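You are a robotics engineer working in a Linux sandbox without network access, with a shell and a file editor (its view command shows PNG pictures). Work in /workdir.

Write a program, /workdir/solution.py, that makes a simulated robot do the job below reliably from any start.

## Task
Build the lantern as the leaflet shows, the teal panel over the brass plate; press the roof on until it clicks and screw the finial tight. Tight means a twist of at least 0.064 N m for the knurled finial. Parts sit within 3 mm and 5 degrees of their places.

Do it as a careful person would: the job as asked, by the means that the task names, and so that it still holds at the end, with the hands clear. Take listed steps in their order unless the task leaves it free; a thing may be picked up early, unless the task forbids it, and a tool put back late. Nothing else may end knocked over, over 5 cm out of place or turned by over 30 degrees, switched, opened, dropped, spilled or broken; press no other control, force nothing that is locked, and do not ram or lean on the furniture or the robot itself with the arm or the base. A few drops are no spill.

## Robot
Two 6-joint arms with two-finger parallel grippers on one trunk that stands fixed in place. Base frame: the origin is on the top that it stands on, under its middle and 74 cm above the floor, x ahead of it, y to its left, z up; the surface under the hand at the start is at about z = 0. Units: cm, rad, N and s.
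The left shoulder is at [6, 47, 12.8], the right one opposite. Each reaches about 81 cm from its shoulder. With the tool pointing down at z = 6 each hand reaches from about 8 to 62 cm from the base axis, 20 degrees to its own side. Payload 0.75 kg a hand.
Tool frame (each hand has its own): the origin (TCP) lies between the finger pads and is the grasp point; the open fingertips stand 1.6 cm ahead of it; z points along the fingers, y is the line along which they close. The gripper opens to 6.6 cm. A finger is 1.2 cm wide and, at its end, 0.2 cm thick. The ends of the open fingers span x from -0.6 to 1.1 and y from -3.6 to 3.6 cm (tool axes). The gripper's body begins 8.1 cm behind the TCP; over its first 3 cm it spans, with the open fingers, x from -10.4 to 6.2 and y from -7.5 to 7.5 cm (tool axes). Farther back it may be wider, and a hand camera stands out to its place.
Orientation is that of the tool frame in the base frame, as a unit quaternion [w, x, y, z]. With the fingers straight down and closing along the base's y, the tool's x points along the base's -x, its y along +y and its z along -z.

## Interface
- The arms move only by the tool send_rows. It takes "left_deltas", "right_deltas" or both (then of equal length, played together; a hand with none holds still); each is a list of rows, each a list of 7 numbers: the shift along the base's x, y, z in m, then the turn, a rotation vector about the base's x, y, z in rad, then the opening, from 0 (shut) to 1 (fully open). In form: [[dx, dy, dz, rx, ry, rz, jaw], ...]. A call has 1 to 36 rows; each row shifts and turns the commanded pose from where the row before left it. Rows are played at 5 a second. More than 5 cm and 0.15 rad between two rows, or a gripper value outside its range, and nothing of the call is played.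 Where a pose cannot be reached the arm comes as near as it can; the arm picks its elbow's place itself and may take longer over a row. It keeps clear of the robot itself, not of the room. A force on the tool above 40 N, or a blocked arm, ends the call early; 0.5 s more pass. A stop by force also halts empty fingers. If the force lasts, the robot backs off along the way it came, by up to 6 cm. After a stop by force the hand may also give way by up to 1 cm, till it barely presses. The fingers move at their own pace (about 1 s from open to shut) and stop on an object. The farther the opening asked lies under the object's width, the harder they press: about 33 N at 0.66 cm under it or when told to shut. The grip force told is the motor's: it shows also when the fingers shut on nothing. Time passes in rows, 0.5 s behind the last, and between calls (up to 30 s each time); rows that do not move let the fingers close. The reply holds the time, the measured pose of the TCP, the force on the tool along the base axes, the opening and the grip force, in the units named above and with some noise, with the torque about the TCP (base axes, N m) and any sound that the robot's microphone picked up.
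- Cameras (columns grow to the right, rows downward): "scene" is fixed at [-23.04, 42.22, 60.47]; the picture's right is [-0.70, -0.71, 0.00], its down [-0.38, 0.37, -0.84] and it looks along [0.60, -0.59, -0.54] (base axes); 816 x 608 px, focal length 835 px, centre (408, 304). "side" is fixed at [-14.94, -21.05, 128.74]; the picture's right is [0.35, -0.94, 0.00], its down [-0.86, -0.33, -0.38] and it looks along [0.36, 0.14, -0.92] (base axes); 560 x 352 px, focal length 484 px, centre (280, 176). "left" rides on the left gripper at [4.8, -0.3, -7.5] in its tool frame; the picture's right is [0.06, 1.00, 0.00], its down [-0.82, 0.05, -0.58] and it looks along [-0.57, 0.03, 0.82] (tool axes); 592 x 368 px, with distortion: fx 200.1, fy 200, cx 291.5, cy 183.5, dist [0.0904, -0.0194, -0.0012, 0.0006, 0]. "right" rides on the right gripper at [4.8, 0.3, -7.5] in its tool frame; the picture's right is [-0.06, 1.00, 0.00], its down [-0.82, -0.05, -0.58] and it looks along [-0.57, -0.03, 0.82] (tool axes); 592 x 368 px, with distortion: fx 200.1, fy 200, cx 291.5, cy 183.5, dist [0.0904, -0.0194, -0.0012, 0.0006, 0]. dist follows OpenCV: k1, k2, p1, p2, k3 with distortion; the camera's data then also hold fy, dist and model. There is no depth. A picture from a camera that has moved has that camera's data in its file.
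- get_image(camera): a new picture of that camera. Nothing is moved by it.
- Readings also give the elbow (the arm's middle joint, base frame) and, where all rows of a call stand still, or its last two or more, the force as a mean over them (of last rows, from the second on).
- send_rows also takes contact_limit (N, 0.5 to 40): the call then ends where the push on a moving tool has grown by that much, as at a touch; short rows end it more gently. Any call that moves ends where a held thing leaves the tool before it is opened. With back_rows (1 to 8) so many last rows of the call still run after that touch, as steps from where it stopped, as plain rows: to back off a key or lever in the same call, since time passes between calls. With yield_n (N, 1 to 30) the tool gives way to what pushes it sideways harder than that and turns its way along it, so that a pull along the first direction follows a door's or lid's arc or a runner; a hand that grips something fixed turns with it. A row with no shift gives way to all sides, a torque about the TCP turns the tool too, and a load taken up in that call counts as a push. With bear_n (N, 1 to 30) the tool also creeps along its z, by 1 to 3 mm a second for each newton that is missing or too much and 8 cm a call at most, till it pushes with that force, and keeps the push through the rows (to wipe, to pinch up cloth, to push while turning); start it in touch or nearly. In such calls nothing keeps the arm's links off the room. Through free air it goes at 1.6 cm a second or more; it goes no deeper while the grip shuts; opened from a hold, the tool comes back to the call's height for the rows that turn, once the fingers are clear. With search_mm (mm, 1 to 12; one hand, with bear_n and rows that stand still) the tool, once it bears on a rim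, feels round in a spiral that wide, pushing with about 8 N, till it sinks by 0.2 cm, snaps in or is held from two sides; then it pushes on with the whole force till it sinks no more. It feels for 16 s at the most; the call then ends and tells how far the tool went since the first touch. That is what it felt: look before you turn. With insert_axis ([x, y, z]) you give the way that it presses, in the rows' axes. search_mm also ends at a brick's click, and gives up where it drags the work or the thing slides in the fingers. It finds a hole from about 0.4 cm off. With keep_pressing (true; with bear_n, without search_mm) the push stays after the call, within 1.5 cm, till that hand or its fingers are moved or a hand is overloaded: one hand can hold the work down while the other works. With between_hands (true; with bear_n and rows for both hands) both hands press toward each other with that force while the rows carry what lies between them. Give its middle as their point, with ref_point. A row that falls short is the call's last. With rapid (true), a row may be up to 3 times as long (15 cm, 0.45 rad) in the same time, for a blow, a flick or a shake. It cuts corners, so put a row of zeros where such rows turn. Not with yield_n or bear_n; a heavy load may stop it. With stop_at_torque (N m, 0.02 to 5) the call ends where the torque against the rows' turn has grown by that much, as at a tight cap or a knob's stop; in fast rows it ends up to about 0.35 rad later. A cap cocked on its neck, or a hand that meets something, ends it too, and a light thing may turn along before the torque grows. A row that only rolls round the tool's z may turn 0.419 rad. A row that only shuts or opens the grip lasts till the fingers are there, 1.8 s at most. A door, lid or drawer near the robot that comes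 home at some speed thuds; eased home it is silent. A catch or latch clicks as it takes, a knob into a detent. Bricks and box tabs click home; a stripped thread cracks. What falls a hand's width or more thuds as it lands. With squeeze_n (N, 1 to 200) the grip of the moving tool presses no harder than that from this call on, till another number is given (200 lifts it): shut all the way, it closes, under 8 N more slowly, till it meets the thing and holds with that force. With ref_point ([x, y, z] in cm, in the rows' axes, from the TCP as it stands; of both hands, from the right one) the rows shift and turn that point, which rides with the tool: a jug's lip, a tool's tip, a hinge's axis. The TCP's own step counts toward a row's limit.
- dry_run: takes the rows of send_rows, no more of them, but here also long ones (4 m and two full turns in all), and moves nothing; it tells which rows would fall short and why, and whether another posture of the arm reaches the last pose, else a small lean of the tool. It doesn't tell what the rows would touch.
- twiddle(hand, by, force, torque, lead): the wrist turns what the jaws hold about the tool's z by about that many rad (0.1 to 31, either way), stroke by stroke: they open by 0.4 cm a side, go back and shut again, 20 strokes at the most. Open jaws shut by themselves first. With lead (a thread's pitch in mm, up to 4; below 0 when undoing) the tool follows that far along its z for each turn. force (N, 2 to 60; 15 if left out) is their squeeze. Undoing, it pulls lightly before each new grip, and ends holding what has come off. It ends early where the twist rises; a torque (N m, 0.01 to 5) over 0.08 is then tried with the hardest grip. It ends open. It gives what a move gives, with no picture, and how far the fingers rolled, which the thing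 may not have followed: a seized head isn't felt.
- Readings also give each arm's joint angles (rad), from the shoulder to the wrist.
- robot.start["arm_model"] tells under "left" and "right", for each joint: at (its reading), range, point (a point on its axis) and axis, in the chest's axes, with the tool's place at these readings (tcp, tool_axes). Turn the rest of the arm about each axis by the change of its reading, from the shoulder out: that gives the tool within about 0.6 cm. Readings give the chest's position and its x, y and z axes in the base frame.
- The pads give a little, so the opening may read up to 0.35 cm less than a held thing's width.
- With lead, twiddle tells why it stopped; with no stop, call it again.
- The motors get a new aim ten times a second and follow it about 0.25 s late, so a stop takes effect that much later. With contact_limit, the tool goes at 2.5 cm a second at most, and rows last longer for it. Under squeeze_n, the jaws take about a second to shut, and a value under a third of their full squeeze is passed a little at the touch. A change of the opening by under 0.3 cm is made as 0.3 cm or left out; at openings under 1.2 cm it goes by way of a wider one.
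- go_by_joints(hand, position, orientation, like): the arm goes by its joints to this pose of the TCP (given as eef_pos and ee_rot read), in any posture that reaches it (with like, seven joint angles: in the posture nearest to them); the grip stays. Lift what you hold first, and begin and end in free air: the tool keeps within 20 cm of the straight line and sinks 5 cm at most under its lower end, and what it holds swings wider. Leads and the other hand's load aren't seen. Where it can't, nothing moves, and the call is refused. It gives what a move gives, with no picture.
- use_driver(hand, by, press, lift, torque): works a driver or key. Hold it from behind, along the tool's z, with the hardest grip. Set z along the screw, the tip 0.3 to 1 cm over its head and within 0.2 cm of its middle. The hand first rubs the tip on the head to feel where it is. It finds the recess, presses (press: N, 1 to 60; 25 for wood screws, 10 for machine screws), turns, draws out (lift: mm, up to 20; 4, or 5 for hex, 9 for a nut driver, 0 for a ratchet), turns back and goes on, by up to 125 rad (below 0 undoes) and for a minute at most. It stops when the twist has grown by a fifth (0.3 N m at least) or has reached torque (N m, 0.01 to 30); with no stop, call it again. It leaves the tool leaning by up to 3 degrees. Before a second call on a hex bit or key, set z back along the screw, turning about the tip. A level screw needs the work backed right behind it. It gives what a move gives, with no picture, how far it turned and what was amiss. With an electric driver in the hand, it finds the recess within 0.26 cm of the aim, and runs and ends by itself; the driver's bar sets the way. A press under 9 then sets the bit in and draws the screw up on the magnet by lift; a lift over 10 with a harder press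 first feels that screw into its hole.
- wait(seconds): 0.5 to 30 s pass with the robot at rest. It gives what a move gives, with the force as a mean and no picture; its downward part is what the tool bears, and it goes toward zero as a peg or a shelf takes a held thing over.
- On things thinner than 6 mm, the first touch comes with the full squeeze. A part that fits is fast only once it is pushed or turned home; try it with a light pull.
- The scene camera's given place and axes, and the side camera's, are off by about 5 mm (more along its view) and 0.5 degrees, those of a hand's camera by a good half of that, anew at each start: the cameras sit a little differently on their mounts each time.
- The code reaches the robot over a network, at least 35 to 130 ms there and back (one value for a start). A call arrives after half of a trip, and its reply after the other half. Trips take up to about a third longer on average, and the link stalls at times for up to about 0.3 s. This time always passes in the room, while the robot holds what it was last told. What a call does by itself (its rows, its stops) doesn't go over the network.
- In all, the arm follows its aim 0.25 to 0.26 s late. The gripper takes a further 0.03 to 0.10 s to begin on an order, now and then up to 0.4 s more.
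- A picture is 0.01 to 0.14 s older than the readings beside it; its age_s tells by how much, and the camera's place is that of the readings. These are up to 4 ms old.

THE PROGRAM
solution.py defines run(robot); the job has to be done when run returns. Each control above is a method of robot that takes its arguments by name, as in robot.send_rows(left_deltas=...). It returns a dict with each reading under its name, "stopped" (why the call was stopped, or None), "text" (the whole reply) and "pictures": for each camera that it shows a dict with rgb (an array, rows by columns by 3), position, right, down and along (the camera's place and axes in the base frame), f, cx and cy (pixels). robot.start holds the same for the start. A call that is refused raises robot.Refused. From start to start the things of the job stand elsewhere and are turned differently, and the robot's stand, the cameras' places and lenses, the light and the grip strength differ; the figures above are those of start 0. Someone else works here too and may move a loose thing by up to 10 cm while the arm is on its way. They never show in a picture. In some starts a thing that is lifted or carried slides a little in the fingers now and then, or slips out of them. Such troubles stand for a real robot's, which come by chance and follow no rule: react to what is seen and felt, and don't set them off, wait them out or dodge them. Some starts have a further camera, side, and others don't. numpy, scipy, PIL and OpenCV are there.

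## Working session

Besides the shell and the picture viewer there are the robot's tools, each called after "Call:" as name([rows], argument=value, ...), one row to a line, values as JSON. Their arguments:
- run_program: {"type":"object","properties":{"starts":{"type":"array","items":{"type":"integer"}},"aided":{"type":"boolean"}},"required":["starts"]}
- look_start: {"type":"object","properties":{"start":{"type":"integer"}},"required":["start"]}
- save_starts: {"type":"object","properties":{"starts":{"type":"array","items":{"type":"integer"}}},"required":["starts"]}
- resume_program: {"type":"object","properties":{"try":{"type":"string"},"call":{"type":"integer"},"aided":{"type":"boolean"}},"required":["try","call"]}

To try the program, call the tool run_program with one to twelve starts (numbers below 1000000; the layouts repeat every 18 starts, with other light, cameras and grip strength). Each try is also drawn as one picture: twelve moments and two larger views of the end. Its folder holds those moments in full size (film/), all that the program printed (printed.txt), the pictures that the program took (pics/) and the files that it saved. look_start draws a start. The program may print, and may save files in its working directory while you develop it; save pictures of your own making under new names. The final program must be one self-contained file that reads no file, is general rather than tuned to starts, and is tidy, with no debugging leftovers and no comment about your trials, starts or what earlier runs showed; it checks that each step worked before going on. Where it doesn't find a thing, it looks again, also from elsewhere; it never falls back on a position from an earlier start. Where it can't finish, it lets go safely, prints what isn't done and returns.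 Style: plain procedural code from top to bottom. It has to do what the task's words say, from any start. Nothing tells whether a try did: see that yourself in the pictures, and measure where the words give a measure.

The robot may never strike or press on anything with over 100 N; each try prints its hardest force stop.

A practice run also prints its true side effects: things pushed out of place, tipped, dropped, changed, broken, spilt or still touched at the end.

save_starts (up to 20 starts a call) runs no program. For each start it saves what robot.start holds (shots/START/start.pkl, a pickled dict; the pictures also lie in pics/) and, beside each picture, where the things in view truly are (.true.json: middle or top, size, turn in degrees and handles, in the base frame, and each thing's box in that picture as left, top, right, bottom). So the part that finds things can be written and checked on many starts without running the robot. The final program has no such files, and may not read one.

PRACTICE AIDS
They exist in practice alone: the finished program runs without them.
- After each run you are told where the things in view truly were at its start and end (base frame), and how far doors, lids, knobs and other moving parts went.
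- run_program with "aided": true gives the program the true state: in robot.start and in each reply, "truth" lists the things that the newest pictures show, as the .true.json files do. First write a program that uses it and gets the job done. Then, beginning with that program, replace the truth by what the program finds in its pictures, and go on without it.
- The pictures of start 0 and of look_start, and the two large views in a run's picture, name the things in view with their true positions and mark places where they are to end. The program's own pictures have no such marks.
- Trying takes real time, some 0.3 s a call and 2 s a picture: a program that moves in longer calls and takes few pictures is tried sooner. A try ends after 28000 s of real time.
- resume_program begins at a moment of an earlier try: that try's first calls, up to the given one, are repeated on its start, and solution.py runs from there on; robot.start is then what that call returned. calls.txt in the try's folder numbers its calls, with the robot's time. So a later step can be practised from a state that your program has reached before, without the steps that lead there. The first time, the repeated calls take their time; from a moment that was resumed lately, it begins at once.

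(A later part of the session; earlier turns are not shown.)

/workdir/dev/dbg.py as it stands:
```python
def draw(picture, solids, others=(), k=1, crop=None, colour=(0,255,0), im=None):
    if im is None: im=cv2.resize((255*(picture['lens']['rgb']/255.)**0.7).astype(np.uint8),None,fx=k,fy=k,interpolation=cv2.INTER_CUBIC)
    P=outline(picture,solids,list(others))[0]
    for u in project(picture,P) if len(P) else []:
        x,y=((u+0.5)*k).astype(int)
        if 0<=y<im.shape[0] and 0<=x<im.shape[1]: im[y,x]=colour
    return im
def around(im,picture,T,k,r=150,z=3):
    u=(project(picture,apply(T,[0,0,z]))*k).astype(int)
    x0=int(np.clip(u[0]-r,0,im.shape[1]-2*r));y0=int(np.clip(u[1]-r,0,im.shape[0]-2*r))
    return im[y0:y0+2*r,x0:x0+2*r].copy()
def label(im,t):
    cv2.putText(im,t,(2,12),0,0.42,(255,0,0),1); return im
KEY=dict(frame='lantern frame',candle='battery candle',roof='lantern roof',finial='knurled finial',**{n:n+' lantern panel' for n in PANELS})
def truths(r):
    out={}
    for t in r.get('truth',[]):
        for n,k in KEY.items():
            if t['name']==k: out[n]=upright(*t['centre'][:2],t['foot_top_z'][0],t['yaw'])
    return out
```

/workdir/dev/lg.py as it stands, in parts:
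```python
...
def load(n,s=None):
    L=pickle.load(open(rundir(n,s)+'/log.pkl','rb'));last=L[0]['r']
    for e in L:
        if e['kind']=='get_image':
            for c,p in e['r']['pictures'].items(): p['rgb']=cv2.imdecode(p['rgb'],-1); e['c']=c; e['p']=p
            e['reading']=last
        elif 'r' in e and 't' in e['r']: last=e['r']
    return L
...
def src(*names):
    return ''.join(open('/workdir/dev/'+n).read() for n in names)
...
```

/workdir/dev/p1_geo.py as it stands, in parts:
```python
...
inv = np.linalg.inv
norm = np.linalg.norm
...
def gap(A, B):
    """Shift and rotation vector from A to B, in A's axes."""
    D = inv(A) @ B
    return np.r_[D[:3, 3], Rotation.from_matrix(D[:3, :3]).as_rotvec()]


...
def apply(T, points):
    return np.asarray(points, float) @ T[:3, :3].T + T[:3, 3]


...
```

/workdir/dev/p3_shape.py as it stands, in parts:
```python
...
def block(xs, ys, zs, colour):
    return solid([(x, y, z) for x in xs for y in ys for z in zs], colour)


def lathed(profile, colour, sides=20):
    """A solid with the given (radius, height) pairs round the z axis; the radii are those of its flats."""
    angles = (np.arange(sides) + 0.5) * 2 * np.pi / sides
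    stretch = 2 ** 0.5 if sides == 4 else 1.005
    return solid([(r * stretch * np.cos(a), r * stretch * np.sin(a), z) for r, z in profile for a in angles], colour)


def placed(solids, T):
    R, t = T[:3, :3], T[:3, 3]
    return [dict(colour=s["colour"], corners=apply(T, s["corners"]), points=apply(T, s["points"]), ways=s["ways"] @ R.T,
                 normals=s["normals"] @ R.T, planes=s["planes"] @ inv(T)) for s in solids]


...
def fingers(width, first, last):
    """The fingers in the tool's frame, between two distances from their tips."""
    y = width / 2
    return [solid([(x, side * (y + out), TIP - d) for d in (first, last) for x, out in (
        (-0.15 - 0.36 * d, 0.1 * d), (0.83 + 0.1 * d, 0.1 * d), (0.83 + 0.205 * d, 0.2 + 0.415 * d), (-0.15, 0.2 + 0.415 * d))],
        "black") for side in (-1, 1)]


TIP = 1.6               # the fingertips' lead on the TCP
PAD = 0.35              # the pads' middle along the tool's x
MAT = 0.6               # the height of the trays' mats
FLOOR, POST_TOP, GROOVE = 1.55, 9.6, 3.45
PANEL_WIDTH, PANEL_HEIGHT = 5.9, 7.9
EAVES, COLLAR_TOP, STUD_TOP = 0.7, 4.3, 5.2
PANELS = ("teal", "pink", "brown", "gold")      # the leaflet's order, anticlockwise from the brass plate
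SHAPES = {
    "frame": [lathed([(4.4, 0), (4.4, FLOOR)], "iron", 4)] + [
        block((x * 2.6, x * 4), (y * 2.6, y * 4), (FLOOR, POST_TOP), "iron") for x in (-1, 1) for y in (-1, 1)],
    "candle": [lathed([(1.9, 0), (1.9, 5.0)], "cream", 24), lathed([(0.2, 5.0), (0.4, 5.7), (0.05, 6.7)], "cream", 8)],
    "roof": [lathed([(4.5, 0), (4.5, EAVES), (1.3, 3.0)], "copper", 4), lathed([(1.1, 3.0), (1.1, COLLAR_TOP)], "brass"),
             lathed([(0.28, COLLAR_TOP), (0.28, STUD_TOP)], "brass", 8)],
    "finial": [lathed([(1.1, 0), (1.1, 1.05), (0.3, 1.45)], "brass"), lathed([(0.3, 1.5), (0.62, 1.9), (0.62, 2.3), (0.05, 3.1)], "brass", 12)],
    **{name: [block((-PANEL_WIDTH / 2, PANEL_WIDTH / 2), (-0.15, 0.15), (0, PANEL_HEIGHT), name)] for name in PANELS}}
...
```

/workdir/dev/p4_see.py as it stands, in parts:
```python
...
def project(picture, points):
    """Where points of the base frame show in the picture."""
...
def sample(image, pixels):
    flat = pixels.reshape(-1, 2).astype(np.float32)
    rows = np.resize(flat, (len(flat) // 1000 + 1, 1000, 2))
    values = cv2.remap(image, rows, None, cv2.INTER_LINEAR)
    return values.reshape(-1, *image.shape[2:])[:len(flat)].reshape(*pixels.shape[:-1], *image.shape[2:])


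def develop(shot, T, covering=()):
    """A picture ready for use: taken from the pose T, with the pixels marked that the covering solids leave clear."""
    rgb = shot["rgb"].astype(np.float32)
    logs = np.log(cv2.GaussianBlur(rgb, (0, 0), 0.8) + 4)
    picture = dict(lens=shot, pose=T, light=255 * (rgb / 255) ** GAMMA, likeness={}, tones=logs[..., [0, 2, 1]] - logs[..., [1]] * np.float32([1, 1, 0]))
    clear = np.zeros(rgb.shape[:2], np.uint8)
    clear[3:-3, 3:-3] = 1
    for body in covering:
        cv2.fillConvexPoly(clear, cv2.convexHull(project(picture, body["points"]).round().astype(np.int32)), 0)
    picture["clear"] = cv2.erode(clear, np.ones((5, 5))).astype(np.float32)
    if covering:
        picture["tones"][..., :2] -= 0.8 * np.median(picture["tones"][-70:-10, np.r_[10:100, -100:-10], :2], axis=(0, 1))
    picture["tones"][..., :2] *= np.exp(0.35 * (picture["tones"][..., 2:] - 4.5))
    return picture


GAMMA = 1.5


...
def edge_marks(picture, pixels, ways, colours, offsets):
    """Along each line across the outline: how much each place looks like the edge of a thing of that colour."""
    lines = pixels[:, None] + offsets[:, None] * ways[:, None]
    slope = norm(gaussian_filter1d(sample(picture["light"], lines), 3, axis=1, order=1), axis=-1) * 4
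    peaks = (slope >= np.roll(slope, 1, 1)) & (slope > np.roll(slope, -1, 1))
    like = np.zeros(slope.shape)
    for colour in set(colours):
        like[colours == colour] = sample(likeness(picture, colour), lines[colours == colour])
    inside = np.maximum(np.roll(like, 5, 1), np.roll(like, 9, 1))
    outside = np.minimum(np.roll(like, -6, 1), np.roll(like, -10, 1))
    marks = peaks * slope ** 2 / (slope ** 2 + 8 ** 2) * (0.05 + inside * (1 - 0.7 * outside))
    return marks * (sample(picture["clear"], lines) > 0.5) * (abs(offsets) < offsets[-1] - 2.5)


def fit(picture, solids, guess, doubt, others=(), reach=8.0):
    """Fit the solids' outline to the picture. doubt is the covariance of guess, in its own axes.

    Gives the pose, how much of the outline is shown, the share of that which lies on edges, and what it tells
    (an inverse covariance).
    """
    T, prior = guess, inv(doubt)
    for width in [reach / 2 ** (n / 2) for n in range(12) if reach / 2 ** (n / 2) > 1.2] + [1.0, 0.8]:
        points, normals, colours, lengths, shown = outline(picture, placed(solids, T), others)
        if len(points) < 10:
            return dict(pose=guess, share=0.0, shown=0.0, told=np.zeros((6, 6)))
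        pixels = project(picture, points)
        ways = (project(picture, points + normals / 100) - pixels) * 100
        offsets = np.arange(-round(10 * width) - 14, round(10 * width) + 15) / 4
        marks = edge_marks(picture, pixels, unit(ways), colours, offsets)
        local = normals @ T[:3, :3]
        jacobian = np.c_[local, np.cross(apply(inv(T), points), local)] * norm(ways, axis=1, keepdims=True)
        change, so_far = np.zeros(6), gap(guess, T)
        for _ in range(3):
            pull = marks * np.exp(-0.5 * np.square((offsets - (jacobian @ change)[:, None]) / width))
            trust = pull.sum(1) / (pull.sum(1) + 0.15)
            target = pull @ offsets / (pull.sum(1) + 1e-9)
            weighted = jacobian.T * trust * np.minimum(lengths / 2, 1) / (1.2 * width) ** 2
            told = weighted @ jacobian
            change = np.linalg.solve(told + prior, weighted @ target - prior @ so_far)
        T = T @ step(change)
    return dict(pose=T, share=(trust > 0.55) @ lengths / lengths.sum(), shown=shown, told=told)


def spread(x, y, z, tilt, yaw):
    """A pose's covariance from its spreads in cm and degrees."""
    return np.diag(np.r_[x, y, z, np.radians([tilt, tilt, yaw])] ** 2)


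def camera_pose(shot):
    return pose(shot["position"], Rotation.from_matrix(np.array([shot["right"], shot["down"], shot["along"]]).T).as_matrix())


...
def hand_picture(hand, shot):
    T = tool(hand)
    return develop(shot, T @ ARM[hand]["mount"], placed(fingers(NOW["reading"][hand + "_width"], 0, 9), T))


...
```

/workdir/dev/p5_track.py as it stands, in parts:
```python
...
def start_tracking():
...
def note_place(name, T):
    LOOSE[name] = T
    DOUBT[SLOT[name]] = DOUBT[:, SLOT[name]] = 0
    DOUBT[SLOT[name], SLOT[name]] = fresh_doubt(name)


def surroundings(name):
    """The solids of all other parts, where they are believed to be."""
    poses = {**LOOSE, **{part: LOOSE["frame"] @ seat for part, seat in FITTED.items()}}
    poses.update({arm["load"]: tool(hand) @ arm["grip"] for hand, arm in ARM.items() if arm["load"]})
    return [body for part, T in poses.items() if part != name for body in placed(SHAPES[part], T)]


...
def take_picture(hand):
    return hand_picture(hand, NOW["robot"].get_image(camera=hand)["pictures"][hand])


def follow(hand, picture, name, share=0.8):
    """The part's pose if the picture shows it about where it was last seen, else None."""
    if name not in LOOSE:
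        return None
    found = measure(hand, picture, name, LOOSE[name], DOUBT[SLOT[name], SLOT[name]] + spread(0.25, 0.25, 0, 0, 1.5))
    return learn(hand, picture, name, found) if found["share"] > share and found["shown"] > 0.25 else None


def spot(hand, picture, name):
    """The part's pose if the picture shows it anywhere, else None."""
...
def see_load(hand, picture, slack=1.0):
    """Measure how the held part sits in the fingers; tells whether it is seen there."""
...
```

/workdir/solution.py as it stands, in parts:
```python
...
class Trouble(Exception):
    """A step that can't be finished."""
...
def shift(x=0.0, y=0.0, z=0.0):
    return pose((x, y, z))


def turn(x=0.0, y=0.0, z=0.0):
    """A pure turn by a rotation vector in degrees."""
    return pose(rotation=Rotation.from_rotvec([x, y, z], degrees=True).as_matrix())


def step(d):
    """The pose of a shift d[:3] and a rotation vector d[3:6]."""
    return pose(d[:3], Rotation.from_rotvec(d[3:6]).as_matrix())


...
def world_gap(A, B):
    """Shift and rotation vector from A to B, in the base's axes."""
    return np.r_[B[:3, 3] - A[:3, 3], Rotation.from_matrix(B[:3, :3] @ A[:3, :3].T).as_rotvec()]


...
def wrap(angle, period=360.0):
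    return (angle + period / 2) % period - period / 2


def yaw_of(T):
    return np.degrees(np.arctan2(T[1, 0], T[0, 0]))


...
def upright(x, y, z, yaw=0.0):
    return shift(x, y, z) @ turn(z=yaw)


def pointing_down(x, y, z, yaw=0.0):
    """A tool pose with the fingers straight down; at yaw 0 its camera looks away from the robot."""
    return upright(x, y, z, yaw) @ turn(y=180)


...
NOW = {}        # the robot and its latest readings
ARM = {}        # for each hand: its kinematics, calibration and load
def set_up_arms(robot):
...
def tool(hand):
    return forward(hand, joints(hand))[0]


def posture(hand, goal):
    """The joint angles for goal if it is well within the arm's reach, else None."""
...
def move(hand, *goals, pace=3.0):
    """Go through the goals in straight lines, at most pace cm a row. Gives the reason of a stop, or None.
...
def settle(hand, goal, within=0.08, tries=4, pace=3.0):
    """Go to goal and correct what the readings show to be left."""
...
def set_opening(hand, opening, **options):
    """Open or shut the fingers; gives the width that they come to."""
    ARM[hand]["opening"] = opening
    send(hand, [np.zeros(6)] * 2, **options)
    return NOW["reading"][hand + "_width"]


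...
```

View /workdir/tmp/a.png

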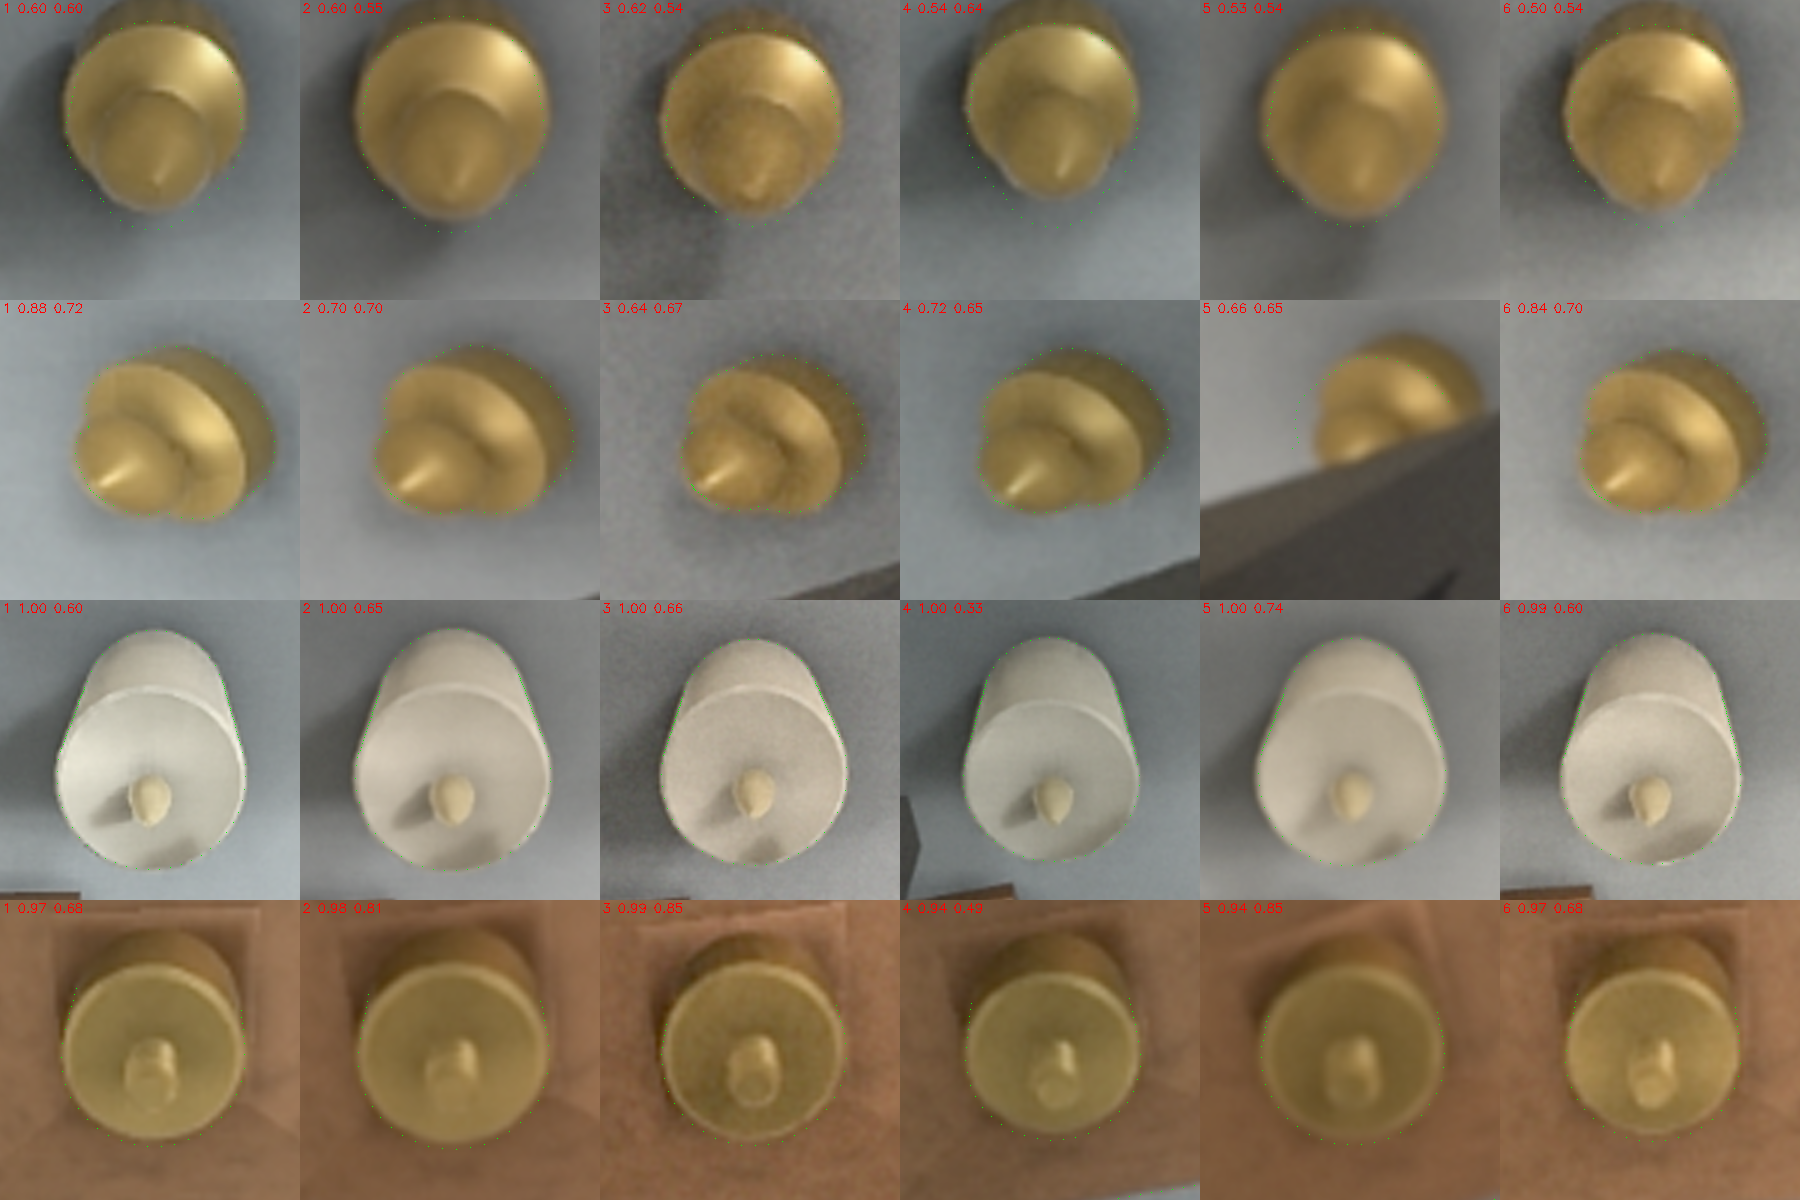

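```bash
cd /workdir; python - <<'EOF'
s=open('dev/p4_see.py').read()
s=s.replace("light=255 * (rgb / 255) ** GAMMA,","light=255 * (rgb / 255) ** GAMMA @ CONTRASTS,")
s=s.replace("GAMMA = 1.5\n","GAMMA = 1.3\nCONTRASTS = np.float32([[0.5, 2.2, 0], [1.0, -2.2, -2.2], [0.2, 0, 2.2]])\n")
s=s.replace("(0.05 + inside * (1 - 0.7 * outside))","(0.04 + inside * (1 - 0.85 * outside))")
s=s.replace("shown=shown, told=told)","shown=shown, told=told, dev=(points, normals, jacobian, target - jacobian @ change, trust * np.minimum(lengths / 2, 1), ways))")
open('dev/p4_see.py','w').write(s)
EOF
cat > tmp/f1.py <<'EOF'
import sys;sys.path.insert(0,'dev')
from lg import *
import json
exec(src('p1_geo.py','p2_arm.py','p3_shape.py','p4_see.py','p5_track.py','dbg.py'))
V=pickle.load(open('tmp/V.pkl','rb'))
n=sys.argv[1]
M={'roof':(dict(h=4.5,e=.7,cr=1.1,ct=4.2,st=5.2,pz=3.0),lambda d:[lathed([(d['h'],0),(d['h'],d['e']),(1.3,d['pz'])],'copper',4),lathed([(d['cr'],d['pz']),(d['cr'],d['ct'])],'brass'),lathed([(.28,d['ct']),(.28,d['st'])],'brass',8)]),
'finial':(dict(r=1.1,w=1.05,kr=.62,k0=1.9,k1=2.3,t=3.1),lambda d:[lathed([(d['r'],0),(d['r'],d['w']),(.3,1.45)],'brass'),lathed([(.3,1.5),(d['kr'],d['k0']),(d['kr'],d['k1']),(.1,d['t'])],'brass',12)]),
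'candle':(dict(r=1.9,h=5.0),lambda d:[lathed([(d['r'],0),(d['r'],d['h'])],'cream',24),SHAPES['candle'][1]]),
'frame':(dict(b=4.4,f=1.55,i=2.6,o=4.,t=9.6),lambda d:[lathed([(d['b'],0),(d['b'],d['f'])],'iron',4)]+[block((x*d['i'],x*d['o']),(y*d['i'],y*d['o']),(d['f'],d['t']),'iron') for x in(-1,1) for y in(-1,1)])}
d,mk=M[n];W=[]
for v in V[::3 if n=='frame' else 1]:
    T=v['truth']
    if n in T and norm(T[n][:2,3]-v['tool'][:2,3])<13 and v['tool'][2,3]<23: W.append([develop(v['shot'],v['pose'],placed(fingers(v['width'],0,9),v['tool'])),T[n],spread(.2,.2,.12,.35,1),[b for m in T if m!=n for b in placed(SHAPES[m],T[m])],5])
for s in range(18):
    st=pickle.load(open(f'shots/{s}/start.pkl','rb'));sh=st['pictures']['scene'];T=truths(dict(truth=json.load(open(f'shots/{s}/pics/000_scene.true.json'))))
    if n in T: W.append([develop(sh,camera_pose(sh)),T[n],spread(.7,.7,.7,.5,1),[],10])
for it in range(4):
    S=mk(d);Sd=[mk({**d,k:d[k]+1e-4}) for k in d];H=np.zeros((len(d)+1,)*2);g=np.zeros(len(d)+1);sh=[]
    for p,T,D,oth,R in W:
        f=fit(p,S,T,D,oth,R);sh.append(f['share'])
        if f['share']<0.7: continue
        P,N,J,r,w,ways=f['dev'];Tl=f['pose'];cols=[]
        A=np.vstack([b['points'] for b in S]);idx=norm(apply(inv(Tl),P)[:,None]-A,axis=2).argmin(1)
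        for s2 in Sd:
            B=np.vstack([b['points'] for b in s2]);j=norm(A[idx][:,None]-B,axis=2).argmin(1);dd=(B[j]-A[idx])/1e-4;dd[norm(dd,axis=1)>5]=0
            cols.append((dd@Tl[:3,:3].T*N).sum(1)*norm(ways,axis=1))
        X=np.c_[J,np.array(cols).T,np.ones(len(r))];Mx=X.T@(X*w[:,None]);b=X.T@(w*r);Mx[:6,:6]+=inv(D)*.5;b[:6]-=inv(D)@gap(T,Tl)*.5
        K=Mx[6:,:6]@inv(Mx[:6,:6]);H+=Mx[6:,6:]-K@Mx[:6,6:];g+=b[6:]-K@b[:6]
    x=np.linalg.solve(H+np.eye(len(H))*20,g)
    for k,y in zip(d,x): d[k]+=y
    print(n,{k:round(float(y),2) for k,y in d.items()},'bias %.2f'%x[-1],np.sqrt(np.diag(inv(H+np.eye(len(H))))),np.percentile(sh[:-18],[0,10,50]))
EOF
(python tmp/f1.py roof;python tmp/f1.py finial) > tmp/o1.txt & (python tmp/f1.py candle;python tmp/f1.py frame) > tmp/o2.txt; wait; cat tmp/o1.txt tmp/o2.txt
```

```text
Traceback (most recent call last):
  File "/workdir/tmp/f1.py", line 16, in <module>
    st=pickle.load(open(f'shots/{s}/start.pkl','rb'));sh=st['pictures']['scene'];T=truths(dict(truth=json.load(open(f'shots/{s}/pics/000_scene.true.json'))))
                                                                                   ~~~~~~^^^^^^^^^^^^^^^^^^^^^^^^^^^^^^^^^^^^^^^^^^^^^^^^^^^^^^^^^^^^^^^^^^^^
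  File "<string>", line 608, in truths
TypeError: string indices must be integers, not 'str'
Traceback (most recent call last):
  File "/workdir/tmp/f1.py", line 16, in <module>
    st=pickle.load(open(f'shots/{s}/start.pkl','rb'));sh=st['pictures']['scene'];T=truths(dict(truth=json.load(open(f'shots/{s}/pics/000_scene.true.json'))))
                                                                                   ~~~~~~^^^^^^^^^^^^^^^^^^^^^^^^^^^^^^^^^^^^^^^^^^^^^^^^^^^^^^^^^^^^^^^^^^^^
  File "<string>", line 608, in truths
TypeError: string indices must be integers, not 'str'
Traceback (most recent call last):
  File "/workdir/tmp/f1.py", line 16, in <module>
    st=pickle.load(open(f'shots/{s}/start.pkl','rb'));sh=st['pictures']['scene'];T=truths(dict(truth=json.load(open(f'shots/{s}/pics/000_scene.true.json'))))
                                                                                   ~~~~~~^^^^^^^^^^^^^^^^^^^^^^^^^^^^^^^^^^^^^^^^^^^^^^^^^^^^^^^^^^^^^^^^^^^^
  File "<string>", line 608, in truths
TypeError: string indices must be integers, not 'str'
Traceback (most recent call last):
  File "/workdir/tmp/f1.py", line 16, in <module>
    st=pickle.load(open(f'shots/{s}/start.pkl','rb'));sh=st['pictures']['scene'];T=truths(dict(truth=json.load(open(f'shots/{s}/pics/000_scene.true.json'))))
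                                                                                   ~~~~~~^^^^^^^^^^^^^^^^^^^^^^^^^^^^^^^^^^^^^^^^^^^^^^^^^^^^^^^^^^^^^^^^^^^^
  File "<string>", line 608, in truths
TypeError: string indices must be integers, not 'str'
```

```bash
cd /workdir; sed -i "s/000_scene.true.json'))))/000_scene.true.json'))['things']))/" tmp/f1.py
(python tmp/f1.py roof;python tmp/f1.py finial) > tmp/o1.txt & (python tmp/f1.py candle;python tmp/f1.py frame) > tmp/o2.txt; wait; cat tmp/o1.txt tmp/o2.txt
```

```text
roof {'h': 4.49, 'e': 0.78, 'cr': 1.08, 'ct': 4.16, 'st': 5.07, 'pz': 2.8} bias -0.06 [0.01 0.02 0.01 0.02 0.03 0.03 0.09] [0.66 0.75 0.95]
roof {'h': 4.48, 'e': 0.83, 'cr': 1.08, 'ct': 4.18, 'st': 5.05, 'pz': 2.75} bias -0.08 [0.01 0.02 0.01 0.02 0.02 0.02 0.09] [0.68 0.79 0.97]
roof {'h': 4.48, 'e': 0.83, 'cr': 1.08, 'ct': 4.18, 'st': 5.04, 'pz': 2.73} bias -0.07 [0.01 0.02 0.01 0.02 0.02 0.03 0.09] [0.68 0.79 0.97]
roof {'h': 4.48, 'e': 0.83, 'cr': 1.08, 'ct': 4.17, 'st': 5.04, 'pz': 2.73} bias -0.07 [0.01 0.02 0.01 0.02 0.02 0.03 0.09] [0.69 0.79 0.97]
finial {'r': 1.09, 'w': 1.21, 'kr': 0.65, 'k0': 1.94, 'k1': 2.35, 't': 3.07} bias -0.05 [0.01 0.03 0.02 0.17 0.04 0.05 0.12] [0.   0.   0.76]
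finial {'r': 1.09, 'w': 1.25, 'kr': 0.66, 'k0': 1.94, 'k1': 2.39, 't': 3.04} bias -0.09 [0.01 0.03 0.02 0.25 0.04 0.05 0.12] [0.   0.   0.77]
finial {'r': 1.09, 'w': 1.26, 'kr': 0.65, 'k0': 1.91, 'k1': 2.42, 't': 2.97} bias -0.08 [0.01 0.03 0.02 0.19 0.04 0.06 0.12] [0.   0.   0.78]
finial {'r': 1.09, 'w': 1.26, 'kr': 0.65, 'k0': 1.9, 'k1': 2.43, 't': 2.95} bias -0.08 [0.01 0.03 0.02 0.25 0.03 0.06 0.11] [0.   0.   0.77]
candle {'r': 1.89, 'h': 5.01} bias -0.02 [0.01 0.03 0.15] [0.   0.   0.93]
candle {'r': 1.89, 'h': 5.01} bias -0.01 [0.01 0.03 0.15] [0.   0.   0.94]
candle {'r': 1.89, 'h': 5.02} bias -0.00 [0.01 0.03 0.17] [0.   0.   0.93]
candle {'r': 1.89, 'h': 5.02} bias 0.01 [0.01 0.03 0.17] [0.   0.   0.94]
frame {'b': 4.44, 'f': 1.33, 'i': 2.62, 'o': 4.03, 't': 9.48} bias -0.16 [0.01 0.04 0.01 0.01 0.03 0.06] [0.89 0.92 0.97]
frame {'b': 4.45, 'f': 1.3, 'i': 2.62, 'o': 4.04, 't': 9.47} bias -0.16 [0.01 0.04 0.01 0.01 0.03 0.06] [0.88 0.92 0.97]
frame {'b': 4.45, 'f': 1.3, 'i': 2.62, 'o': 4.04, 't': 9.47} bias -0.16 [0.01 0.04 0.01 0.01 0.03 0.06] [0.89 0.91 0.97]
frame {'b': 4.45, 'f': 1.3, 'i': 2.62, 'o': 4.04, 't': 9.47} bias -0.16 [0.01 0.04 0.01 0.01 0.03 0.06] [0.88 0.92 0.97]
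```

```bash
cd /workdir; python - <<'EOF'
s=open('dev/p3_shape.py').read()
s=s.replace("EAVES, COLLAR_TOP, STUD_TOP = 0.7, 4.3, 5.2","EAVES, COLLAR_TOP, STUD_TOP = 0.82, 4.2, 5.1")
s=s.replace("(1.3, 3.0)], \"copper\", 4), lathed([(1.1, 3.0), (1.1, COLLAR_TOP)]","(1.3, 2.8)], \"copper\", 4), lathed([(1.09, 2.8), (1.09, COLLAR_TOP)]")
s=s.replace("lathed([(1.1, 0), (1.1, 1.05), (0.3, 1.45)], \"brass\"), lathed([(0.3, 1.5), (0.62, 1.9), (0.62, 2.3), (0.05, 3.1)], \"brass\", 12)]","lathed([(1.09, 0), (1.09, 1.25), (0.3, 1.6)], \"brass\"),\n               lathed([(0.3, 1.6), (0.65, 1.9), (0.65, 2.42), (0.1, 3.0)], \"brass\", 12)]")
s=s.replace("FLOOR, POST_TOP, GROOVE = 1.55,","FLOOR, POST_TOP, GROOVE = 1.45,")
open('dev/p3_shape.py','w').write(s)
EOF
cat > dev/p6_handle.py <<'EOF'
# ---------------------------------------------------------------- finding, taking and carrying

SIDE = {"left": 1, "right": -1}
LOOKOUTS = [(20, 22), (33, 22), (20, 32), (33, 32), (20, 12), (33, 12), (20, 2), (30, 2), (20, 42), (33, 42)]
WORK_PLACE = np.array([16.5, 0.0])


def raised(T, height):
    return shift(z=height) @ T


def heading(T):
    """The yaw of a tool pose that points down."""
    return yaw_of(T @ turn(y=180))


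def other(hand):
    return "left" if hand == "right" else "right"


def travel(hand, goal):
    """Go to goal over everything that stands on the table."""
    arm, here = ARM[hand], tool(hand)
    hanging = apply(arm["grip"], SHAPES[arm["load"]][0]["corners"])[:, 2].max() if arm["load"] else 0
    clear = max([POST_TOP] + [body["corners"][:, 2].max() for body in surroundings(arm["load"])]) + max(TIP, hanging) + 1.2
    over = [raised(T, clear - T[2, 3]) for T in (here, goal) if T[2, 3] < clear - 0.3]
    if move(hand, *(over if norm((goal - here)[:2, 3]) > 1.5 else []), goal, pace=4.0):
        raise Trouble(f"the {hand} arm was stopped on its way")


def park(hand):
    if SIDE[hand] * tool(hand)[1, 3] < 24:
        travel(hand, pointing_down(24, 30 * SIDE[hand], 24, -45 * SIDE[hand]))


def best_reached(hand, goals, headroom, yaw=0.0):
    """Of the goals that the hand reaches, also from above, the one whose heading is nearest to yaw; else None."""
    goals = sorted(goals, key=lambda T: abs(wrap(heading(T) - yaw)))
    return next((T for T in goals if all(posture(hand, raised(T, up)) is not None for up in (0, headroom))), None)


def look_around(hand, name):
    """Look for a part from one lookout after another, the nearest to where it was last seen first."""
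    views = [pointing_down(x, y * SIDE[hand], 24, -90 * SIDE[hand]) for x, y in LOOKOUTS]
    if name in LOOSE:
        last = LOOSE.pop(name) if name != "frame" else LOOSE[name]
        views.sort(key=lambda T: norm((T - last)[:2, 3]))
    park(other(hand))
    for view in views:
        if posture(hand, view) is not None:
            travel(hand, view)
            picture = take_picture(hand)
            for part in PANELS if name in PANELS else ():
                if part != name and part not in LOOSE and part not in FITTED:
                    spot(hand, picture, part)
            if spot(hand, picture, name) is not None:
                return True
    return False


def find(name, hand):
    """Find a part, with this hand first. Gives the hand that is nearer to it."""
    if not (look_around(hand, name) or look_around(other(hand), name)):
        raise Trouble(f"the {name} isn't to be found")
    return nearer_hand(name)


def nearer_hand(name):
    return "left" if LOOSE[name][1, 3] > 0 else "right"


def grasps(name):
    """Tool poses, in the part's own frame, by which it can be held; the opening to come with, and its width."""
    pads = shift(x=-PAD)
    if name == "frame":
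        return [upright(3.3 * x, 3.3 * y, 0) @ pointing_down(0, 0, 8.6, yaw) @ pads
                for x in (-1, 1) for y in (-1, 1) for yaw in (0, 90, 180, 270)], 3.2, 1.4
    if name in PANELS:
        return [pointing_down(0, 0, PANEL_HEIGHT - 0.1, yaw) @ pads for yaw in (0, 180)], 2.4, 0.3
    if name == "roof":
        return [pointing_down(0, 0, 3.0 + TIP, yaw) @ pads for yaw in (0, 90, 180, 270)], 4.4, 2.2
    straight = [turn(z=yaw - yaw_of(LOOSE[name])) for yaw in (0, 45, -45)]
    if name == "candle":
        return [T @ pointing_down(0, 0, 4.5) @ pads for T in straight], 6.0, 3.8
    return [T @ pointing_down(0, 0, 0.3 + TIP) for T in straight], 4.4, 2.2


def choose_grasp(hand, name):
    """The best grasp of the part for this hand, in the part's frame, or None."""
    T, choices = LOOSE[name], grasps(name)[0]
    if name == "frame":
        shoulder = ARM[hand]["points"][0]
        nearest = min(norm(apply(T, G[:3, 3]) - shoulder) for G in choices)
        choices = [G for G in choices if norm(apply(T, G[:3, 3]) - shoulder) < nearest + 1]
    goal = best_reached(hand, [T @ G for G in choices], 4, -90 * SIDE[hand] if name in PANELS else 0)
    return None if goal is None else inv(T) @ goal


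def holding(hand):
    """Whether the fingers are as far apart as the held part is wide."""
    return abs(NOW["reading"][hand + "_width"] + 0.1 - grasps(ARM[hand]["load"])[2]) < 0.17


def line_up(hand, name, grasp):
    """Bring the open hand over the grasp by sight. Gives the part's pose as the hand sees it, or None if it has gone."""
    height = {"frame": 3.8, "finial": 3.6, "candle": 4.4, "roof": 3.0}.get(name, 3.0)
    travel(hand, raised(LOOSE[name] @ grasp @ shift(y=3.5 if name in PANELS else 0), height + 1))
    for turns in range(5):
        picture = take_picture(hand)
        seen = follow(hand, picture, name, 0.55 if name in PANELS and turns else 0.7)
        if seen is None:
            spot(hand, picture, name)
            return None
        error = world_gap(tool(hand), raised(seen @ grasp, height))
        if turns and norm(error[:2]) < 0.15 and abs(error[2]) < 0.5 and norm(error[3:]) < 0.03:
            return seen
        move(hand, raised(seen @ grasp, height))
    return seen


def take(name, hand):
    """Find a part and grip it where it stands. Gives the hand that holds it."""
    for attempt in range(6):
        if name not in LOOSE or attempt % 2:
            find(name, hand)
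        hand = nearer_hand(name)
        grasp = choose_grasp(hand, name)
        if grasp is None:
            raise Trouble(f"the {name} is out of reach")
        park(other(hand))
        ARM[hand]["opening"] = grasps(name)[1]
        seen = line_up(hand, name, grasp)
        if seen is None:
            continue
        note(what='lined', name=name, err=world_gap(tool(hand), seen @ grasp))
        settle(hand, seen @ grasp, within=0.1, tries=2, pace=1.5)
        off = gap(tool(hand) @ PINCH, seen @ grasp @ PINCH)
        print(name, 'grasp off', off[:3].round(2), np.degrees(off[3:]).round(1))
        if norm(off[:3]) < 0.5:
            set_opening(hand, 0)
            off *= [1, 0, 1, 0, 1, name == "roof"]
            ARM[hand].update(load=name, grip=PINCH @ step(off) @ inv(PINCH) @ inv(grasp))
            print('  width', NOW["reading"][hand + "_width"])
            if holding(hand):
                return hand
        let_go(hand, grasps(name)[1])
    raise Trouble(f"the {name} can't be gripped")


def let_go(hand, opening, rise=4.5):
    """Open the fingers and draw them up."""
    set_opening(hand, opening)
    ARM[hand]["load"] = None
    move(hand, raised(tool(hand), rise), pace=1.5)


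EOF
cat > dev/p7_job.py <<'EOF'
# ---------------------------------------------------------------- the leaflet's steps

def set_frame():
    """Stand the frame where both hands reach it, with a corner toward the robot."""
    for _ in range(4):
        hand = take("frame", "right")
        start = tool(hand) @ ARM[hand]["grip"]
        goal = upright(*WORK_PLACE, 0, yaw_of(start) + wrap(45 - yaw_of(start), 90))
        down = goal @ inv(ARM[hand]["grip"])
        move(hand, raised(tool(hand), 2.2), pace=1.0)
        move(hand, raised(down, 2.2), pace=2.0)
        kept = holding(hand)
        settle(hand, down, within=0.15, tries=2, pace=0.8)
        let_go(hand, 3.2)
        note_place("frame", goal)
        travel(hand, pointing_down(WORK_PLACE[0] + 1, SIDE[hand] * 7, 13, -90 * SIDE[hand]))
        if see(hand, take_picture(hand), "frame") is None:
            find("frame", hand)
        print('frame at', LOOSE["frame"][:3, 3].round(2), yaw_of(LOOSE["frame"]).round(1), kept)
        if norm(LOOSE["frame"][:2, 3] - WORK_PLACE) < 2 and abs(wrap(yaw_of(LOOSE["frame"]) - 45, 90)) < 15:
            return hand
    raise Trouble("the frame can't be set down within reach")


def plate_scores(picture, frame):
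    """For each side of the base that faces the camera: how much yellower and brighter its middle is than its ends."""
    scores = {}
    for side in range(4):
        T = frame @ turn(z=90 * side) @ shift(0, -4.5, FLOOR / 2)
        middle, ends = (apply(T, [(x, 0, z) for x in xs for z in (-0.1, 0.1)]) for xs in ((-1, -0.5, 0, 0.5, 1), (-3, -2.4, 2.4, 3)))
        pixels = project(picture, np.vstack([middle, ends]))
        if apply(inv(T), picture["pose"][:3, 3])[1] < -3 and sample(picture["clear"], pixels).min() > 0.99:
            yellow = -sample(picture["tones"], pixels)[:, 1]
            scores[side] = np.median(yellow[:len(middle)]) - np.median(yellow[len(middle):])
    return scores


def find_plate(hand):
    """Look at the frame's base from the sides. Gives the turn from the frame's -y side to the one with the brass plate."""
    for hand, away in [(h, away) for away in (7, 11) for h in (hand, other(hand))]:
        park(other(hand))
        x, y = LOOSE["frame"][:2, 3]
        travel(hand, pointing_down(x + 1, y + SIDE[hand] * away, 13, -90 * SIDE[hand]))
        picture = take_picture(hand)
        seen = see(hand, picture, "frame")
        scores = {} if seen is None else plate_scores(picture, seen)
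        print('plate', hand, {k: round(float(v), 2) for k, v in scores.items()})
        if scores and max(scores.values()) > 0.2:
            return turn(z=90 * max(scores, key=scores.get))
    raise Trouble("the brass plate isn't to be seen")


def hover(hand, seat, height, within, looks=6):
    """Bring the held part over its seat on the frame by sight. Gives the tool's pose with the part seated."""
    for turns in range(looks):
        picture = take_picture(hand)
        held = see_load(hand, picture, 1.0 if turns == 0 else 0.5)
        frame = follow(hand, picture, "frame")
        if frame is None:
            raise Trouble("frame lost")
        goal = frame @ seat @ inv(ARM[hand]["grip"])
        error = gap(raised(frame @ seat, height), tool(hand) @ ARM[hand]["grip"])
        print('  hover', held, error[:3].round(2), np.degrees(error[3:]).round(1), 'grip', ARM[hand]["grip"][:3, 3].round(2))
        if norm(error[:2]) < within and abs(error[2]) < 0.2 and norm(error[3:]) < 0.015:
            break
        move(hand, raised(goal, height), pace=1.5)
    return goal


def fit_candle():
    hand = take("candle", "right")
    del LOOSE["candle"]
    frame, grip = LOOSE["frame"], ARM[hand]["grip"]
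    own = yaw_of(tool(hand) @ grip) - heading(tool(hand))
    seats = [upright(0, 0, FLOOR, yaw + own) for yaw in (0, 90, 180, 270)]
    goal = best_reached(hand, [frame @ seat @ inv(grip) for seat in seats], 10, 20)
    seat = inv(frame) @ goal @ grip
    travel(hand, raised(goal, 9.5))
    hover(hand, seat, 9.0, 0.25)
    goal = hover(hand, seat, 1.0, 0.05)
    for i in range(2):
        move(hand, goal, pace=0.4)
        print('  down', world_gap(goal, tool(hand))[:3].round(2), NOW["reading"][hand + "_contact_force"])
        hover(hand, seat, 0, 9, 0 + 1) if False else take_picture(hand)
    FITTED["candle"] = seat
    let_go(hand, 5.0, 8)
    take_picture(hand)


def fit_panel(name, side):
    hand = take(name, "left")
    del LOOSE[name]
    move(hand, raised(tool(hand), 2.5), pace=0.8)
    frame, grip = LOOSE["frame"], ARM[hand]["grip"]
    seats = [side @ upright(0, -GROOVE, FLOOR, yaw) for yaw in (0, 180)]
    goal = best_reached(hand, [frame @ seat @ inv(grip) for seat in seats], 9)
    seat = inv(frame) @ goal @ grip
    rise = POST_TOP - FLOOR
    travel(hand, raised(goal, rise + 1.5))
    goal = hover(hand, seat, rise + 0.5, 0.04)
    move(hand, raised(goal, rise - 1.0), pace=0.4)
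    left = world_gap(raised(goal, rise - 1.0), tool(hand))
    print('  entry', left[:3].round(2), NOW["reading"][hand + "_contact_force"])
    take_picture(hand)
    if left[2] > 0.7:
        raise Trouble('stuck')
    for i in range(2):
        move(hand, goal, pace=0.8)
        print('  down', world_gap(goal, tool(hand))[:3].round(2), NOW["reading"][hand + "_contact_force"])
    take_picture(hand)
    FITTED[name] = seat
    let_go(hand, 1.8)
    take_picture(hand)


def run(robot):
    set_up_arms(robot)
    start_tracking()
    for hand in ARM:
        see(hand, hand_picture(hand, robot.start["pictures"][hand]), "frame")
    front = find_plate(set_frame())
    fit_candle()
    for n, name in enumerate(PANELS):
        fit_panel(name, front @ turn(z=90 * n))
EOF
cat > dev/logger.py <<'EOF'


# ---- practice logger (not part of the final program)
import pickle as _pk, time as _tm, traceback as _tb, copy as _cp
LOG = []
def note(**k):
    LOG.append(dict(kind='note', **k))
def _state():
    return _cp.deepcopy(dict(ARM=ARM, LOOSE=LOOSE, FITTED=FITTED, DOUBT=DOUBT))
class _Logged:
    def __init__(s, r):
        s._r = r; s.start = r.start; s.Refused = r.Refused; s.n = 0
        LOG.append(dict(kind='start', r=r.start))
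    def __getattr__(s, name):
        def call(**k):
            st = _state()
            r = getattr(s._r, name)(**k); s.n += 1
            rr = dict(r)
            if name == 'get_image':
                rr['pictures'] = {c: {**p, 'rgb': cv2.imencode('.png', p['rgb'])[1]} for c, p in r['pictures'].items()}
            LOG.append(dict(kind=name, args=k, r=rr, n=s.n, state=st, where=[f.name for f in _tb.extract_stack()[:-1]][-6:]))
            if r.get('stopped'): print('   [call %d %s stopped: %s]' % (s.n, name, r['stopped']))
            for l in r['text'].split('\n'):
                if name != 'get_image' and not l.startswith(('left', 'right', 't:', 'chest')): print('   [call %d: %s]' % (s.n, l))
            return r
        return call
_print = print
def print(*a):
    _print('%3d' % sum('n' in e for e in LOG), *a)
_run = run
def run(robot):
    t0 = _tm.time()
    np.set_printoptions(precision=2, suppress=True, linewidth=200)
    try:
        _run(_Logged(robot))
    except Exception:
        _tb.print_exc(file=__import__('sys').stdout)
    finally:
        print('real %.0f s, cpu %.0f s' % (_tm.time() - t0, _tm.process_time()))
        _pk.dump(LOG, open('log.pkl', 'wb'))
EOF
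cat > dev/build.sh <<'EOF'
cd /workdir; cat dev/p[0-9]_*.py $@ dev/logger.py > solution.py; python -m py_compile solution.py
EOF
sh dev/build.sh
```

```text
(no output)
```

Call:
run_program(starts=[1,7], aided=true)

```text
start 1: the program ran to its end; ended at 49 s after 28 calls; force stops 0; side effects: none; picture: runs/010_start1/film.png
truly, at the start (base frame, cm): lantern frame middle [29.9, -2.0, 4.8], turned -14.0 degrees; teal lantern panel middle [36.4, 24.1, 4.5], turned -95.0 degrees; pink lantern panel middle [26.2, 25.0, 4.5], turned -95.0 degrees; brown lantern panel middle [41.1, 23.7, 4.5], turned -95.0 degrees; gold lantern panel middle [31.2, 24.5, 4.5], turned -95.0 degrees; battery candle middle [28.9, -18.4, 3.9], turned -87.0 degrees; lantern roof middle [39.2, -24.9, 3.2], turned -87.0 degrees; knurled finial middle [28.8, -27.4, 2.1], turned -87.0 degrees; panel tray middle [33.8, 24.3, 0.9], turned -95.0 degrees; lantern tray middle [34.7, -24.1, 0.6], turned -87.0 degrees; fretwork lantern leaflet middle [60.5, -0.8, 13.3], turned -92.0 degrees; pink t-shirt middle [31.5, 50.7, 2.2], its own corners (two of the hem, then the upper outer ends) [[33.8, 45.6, 0.3], [30.9, 51.1, 0.2], [37.7, 53.9, 0.1], [20.0, 46.3, 0.2]], the middle of its top edge [28.0, 55.2, 0.2], 22% lying open
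truly, at the end (base frame, cm): lantern frame middle [16.9, 0.4, 4.8], turned -46.0 degrees; teal lantern panel middle [36.4, 24.1, 4.5], turned -95.0 degrees; pink lantern panel middle [26.2, 25.0, 4.5], turned -95.0 degrees; brown lantern panel middle [41.1, 23.7, 4.5], turned -95.0 degrees; gold lantern panel middle [31.2, 24.5, 4.5], turned -95.0 degrees; battery candle middle [28.9, -18.4, 3.9], turned -87.0 degrees; lantern roof middle [39.2, -24.9, 3.2], turned -87.0 degrees; knurled finial middle [28.8, -27.4, 2.1], turned -87.0 degrees; panel tray middle [33.8, 24.3, 0.9], turned -95.0 degrees; lantern tray middle [34.7, -24.1, 0.6], turned -87.0 degrees; pink t-shirt middle [31.5, 50.7, 2.2], its own corners (two of the hem, then the upper outer ends) [[33.8, 45.6, 0.3], [30.9, 51.1, 0.2], [37.7, 53.9, 0.1], [20.0, 46.3, 0.2]], the middle of its top edge [28.0, 55.2, 0.2], 22% lying open; fretwork lantern leaflet middle [60.5, -0.8, 13.3], turned -92.0 degrees
  7 frame grasp off [-0.12  0.01 -0.01] [-0.3 -0.3 -0.2]
  8   width 1.36
 17 frame at [16.53  0.04  0.01] 44.9 True
 19 plate right {}
 22 plate left {1: -0.0, 2: -0.01}
 25 plate right {}
 28 plate left {1: 0.01, 2: -0.01}
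Traceback (most recent call last):
  File "solution.py", line 905, in run
    _run(_Logged(robot))
    ~~~~^^^^^^^^^^^^^^^^
  File "solution.py", line 867, in run
    front = find_plate(set_frame())
  File "solution.py", line 796, in find_plate
    raise Trouble("the brass plate isn't to be seen")
<run_path>.Trouble: the brass plate isn't to be seen
 28 real 29 s, cpu 6 s

start 7: the program ran to its end; ended at 100 s after 70 calls; force stops 0; side effects: lan teal is still touched; picture: runs/010_start7/film.png
truly, at the start (base frame, cm): lantern frame middle [26.7, 2.6, 4.8], turned -37.0 degrees; teal lantern panel middle [36.9, 27.4, 4.5], turned -86.0 degrees; pink lantern panel middle [26.7, 26.6, 4.5], turned -86.0 degrees; brown lantern panel middle [41.6, 27.7, 4.5], turned -86.0 degrees; gold lantern panel middle [31.7, 26.9, 4.5], turned -86.0 degrees; battery candle middle [28.6, -16.1, 3.9], turned -94.0 degrees; lantern roof middle [38.1, -23.8, 3.2], turned -94.0 degrees; knurled finial middle [27.4, -25.0, 2.1], turned -94.0 degrees; panel tray middle [34.3, 27.1, 0.9], turned -86.0 degrees; lantern tray middle [33.6, -22.4, 0.6], turned -94.0 degrees; fretwork lantern leaflet middle [60.3, 5.6, 13.3], turned -88.0 degrees; pink t-shirt middle [31.5, 60.7, 2.2], its own corners (two of the hem, then the upper outer ends) [[33.8, 55.7, 0.3], [30.9, 61.1, 0.2], [37.7, 64.0, 0.1], [20.0, 56.3, 0.2]], the middle of its top edge [28.0, 65.2, 0.2], 22% lying open
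truly, at the end (base frame, cm): lantern frame middle [15.5, 1.3, 4.8], turned -46.0 degrees; teal lantern panel middle [13.2, -0.8, 14.9], turned -46.0 degrees; pink lantern panel middle [26.6, 26.6, 4.5], turned -86.0 degrees; brown lantern panel middle [41.6, 27.7, 4.5], turned -86.0 degrees; gold lantern panel middle [31.6, 26.9, 4.5], turned -86.0 degrees; battery candle middle [15.5, 1.4, 5.0], turned -50.0 degrees; lantern roof middle [38.1, -23.8, 3.2], turned -94.0 degrees; knurled finial middle [27.4, -25.0, 2.1], turned -94.0 degrees; lantern tray middle [33.6, -22.4, 0.6], turned -94.0 degrees; panel tray middle [34.3, 27.1, 0.9], turned -86.0 degrees
  7 frame grasp off [-0.18  0.02 -0.01] [ 0.1 -0.3 -0.2]
  8   width 1.37
 18 frame at [16.08  0.67 -0.01] 44.3 True
 20 plate left {}
 23 plate right {0: 0.0, 3: 0.2}
 26 plate left {}
 29 plate right {0: 0.01, 3: 0.26}
 38 candle grasp off [-0.08  0.06 -0.02] [ 0.1 -0.   0.2]
 39   width 3.65
 41   hover True [-0.09  0.02 -0.15] [-0.3  0.5 -0.3] grip [ 0.25 -0.    4.45]
 42   hover True [-0.1   0.01  7.84] [-0.3  0.5 -0.3] grip [ 0.25 -0.    4.44]
 44   hover True [-0.04  0.05 -0.06] [ 0.2 -0.2  0.1] grip [ 0.23 -0.01  4.46]
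 46   hover True [-0.15 -0.12  0.01] [-0.2  0.2 -0.2] grip [ 0.23 -0.01  4.47]
 48   hover True [-0.   -0.02 -0.02] [-0.1  0.1 -0.2] grip [ 0.24 -0.01  4.47]
 49   down [0.01 0.16 0.63] [0.7, 5.0, 9.6]
 51   down [0.04 0.13 0.56] [0.6, 1.0, 12.8]
 66 teal grasp off [-0.16  0.15  0.06] [-0.2  0.1 -0.1]
 67   width 0.19
Traceback (most recent call last):
  File "solution.py", line 905, in run
    _run(_Logged(robot))
    ~~~~^^^^^^^^^^^^^^^^
  File "solution.py", line 870, in run
    fit_panel(name, front @ turn(z=90 * n))
    ~~~~~~~~~^^^^^^^^^^^^^^^^^^^^^^^^^^^^^^
  File "solution.py", line 846, in fit_panel
    goal = hover(hand, seat, rise + 0.5, 0.04)
  File "solution.py", line 806, in hover
    raise Trouble("frame lost")
<run_path>.Trouble: frame lost
 70 real 57 s, cpu 8 s
```

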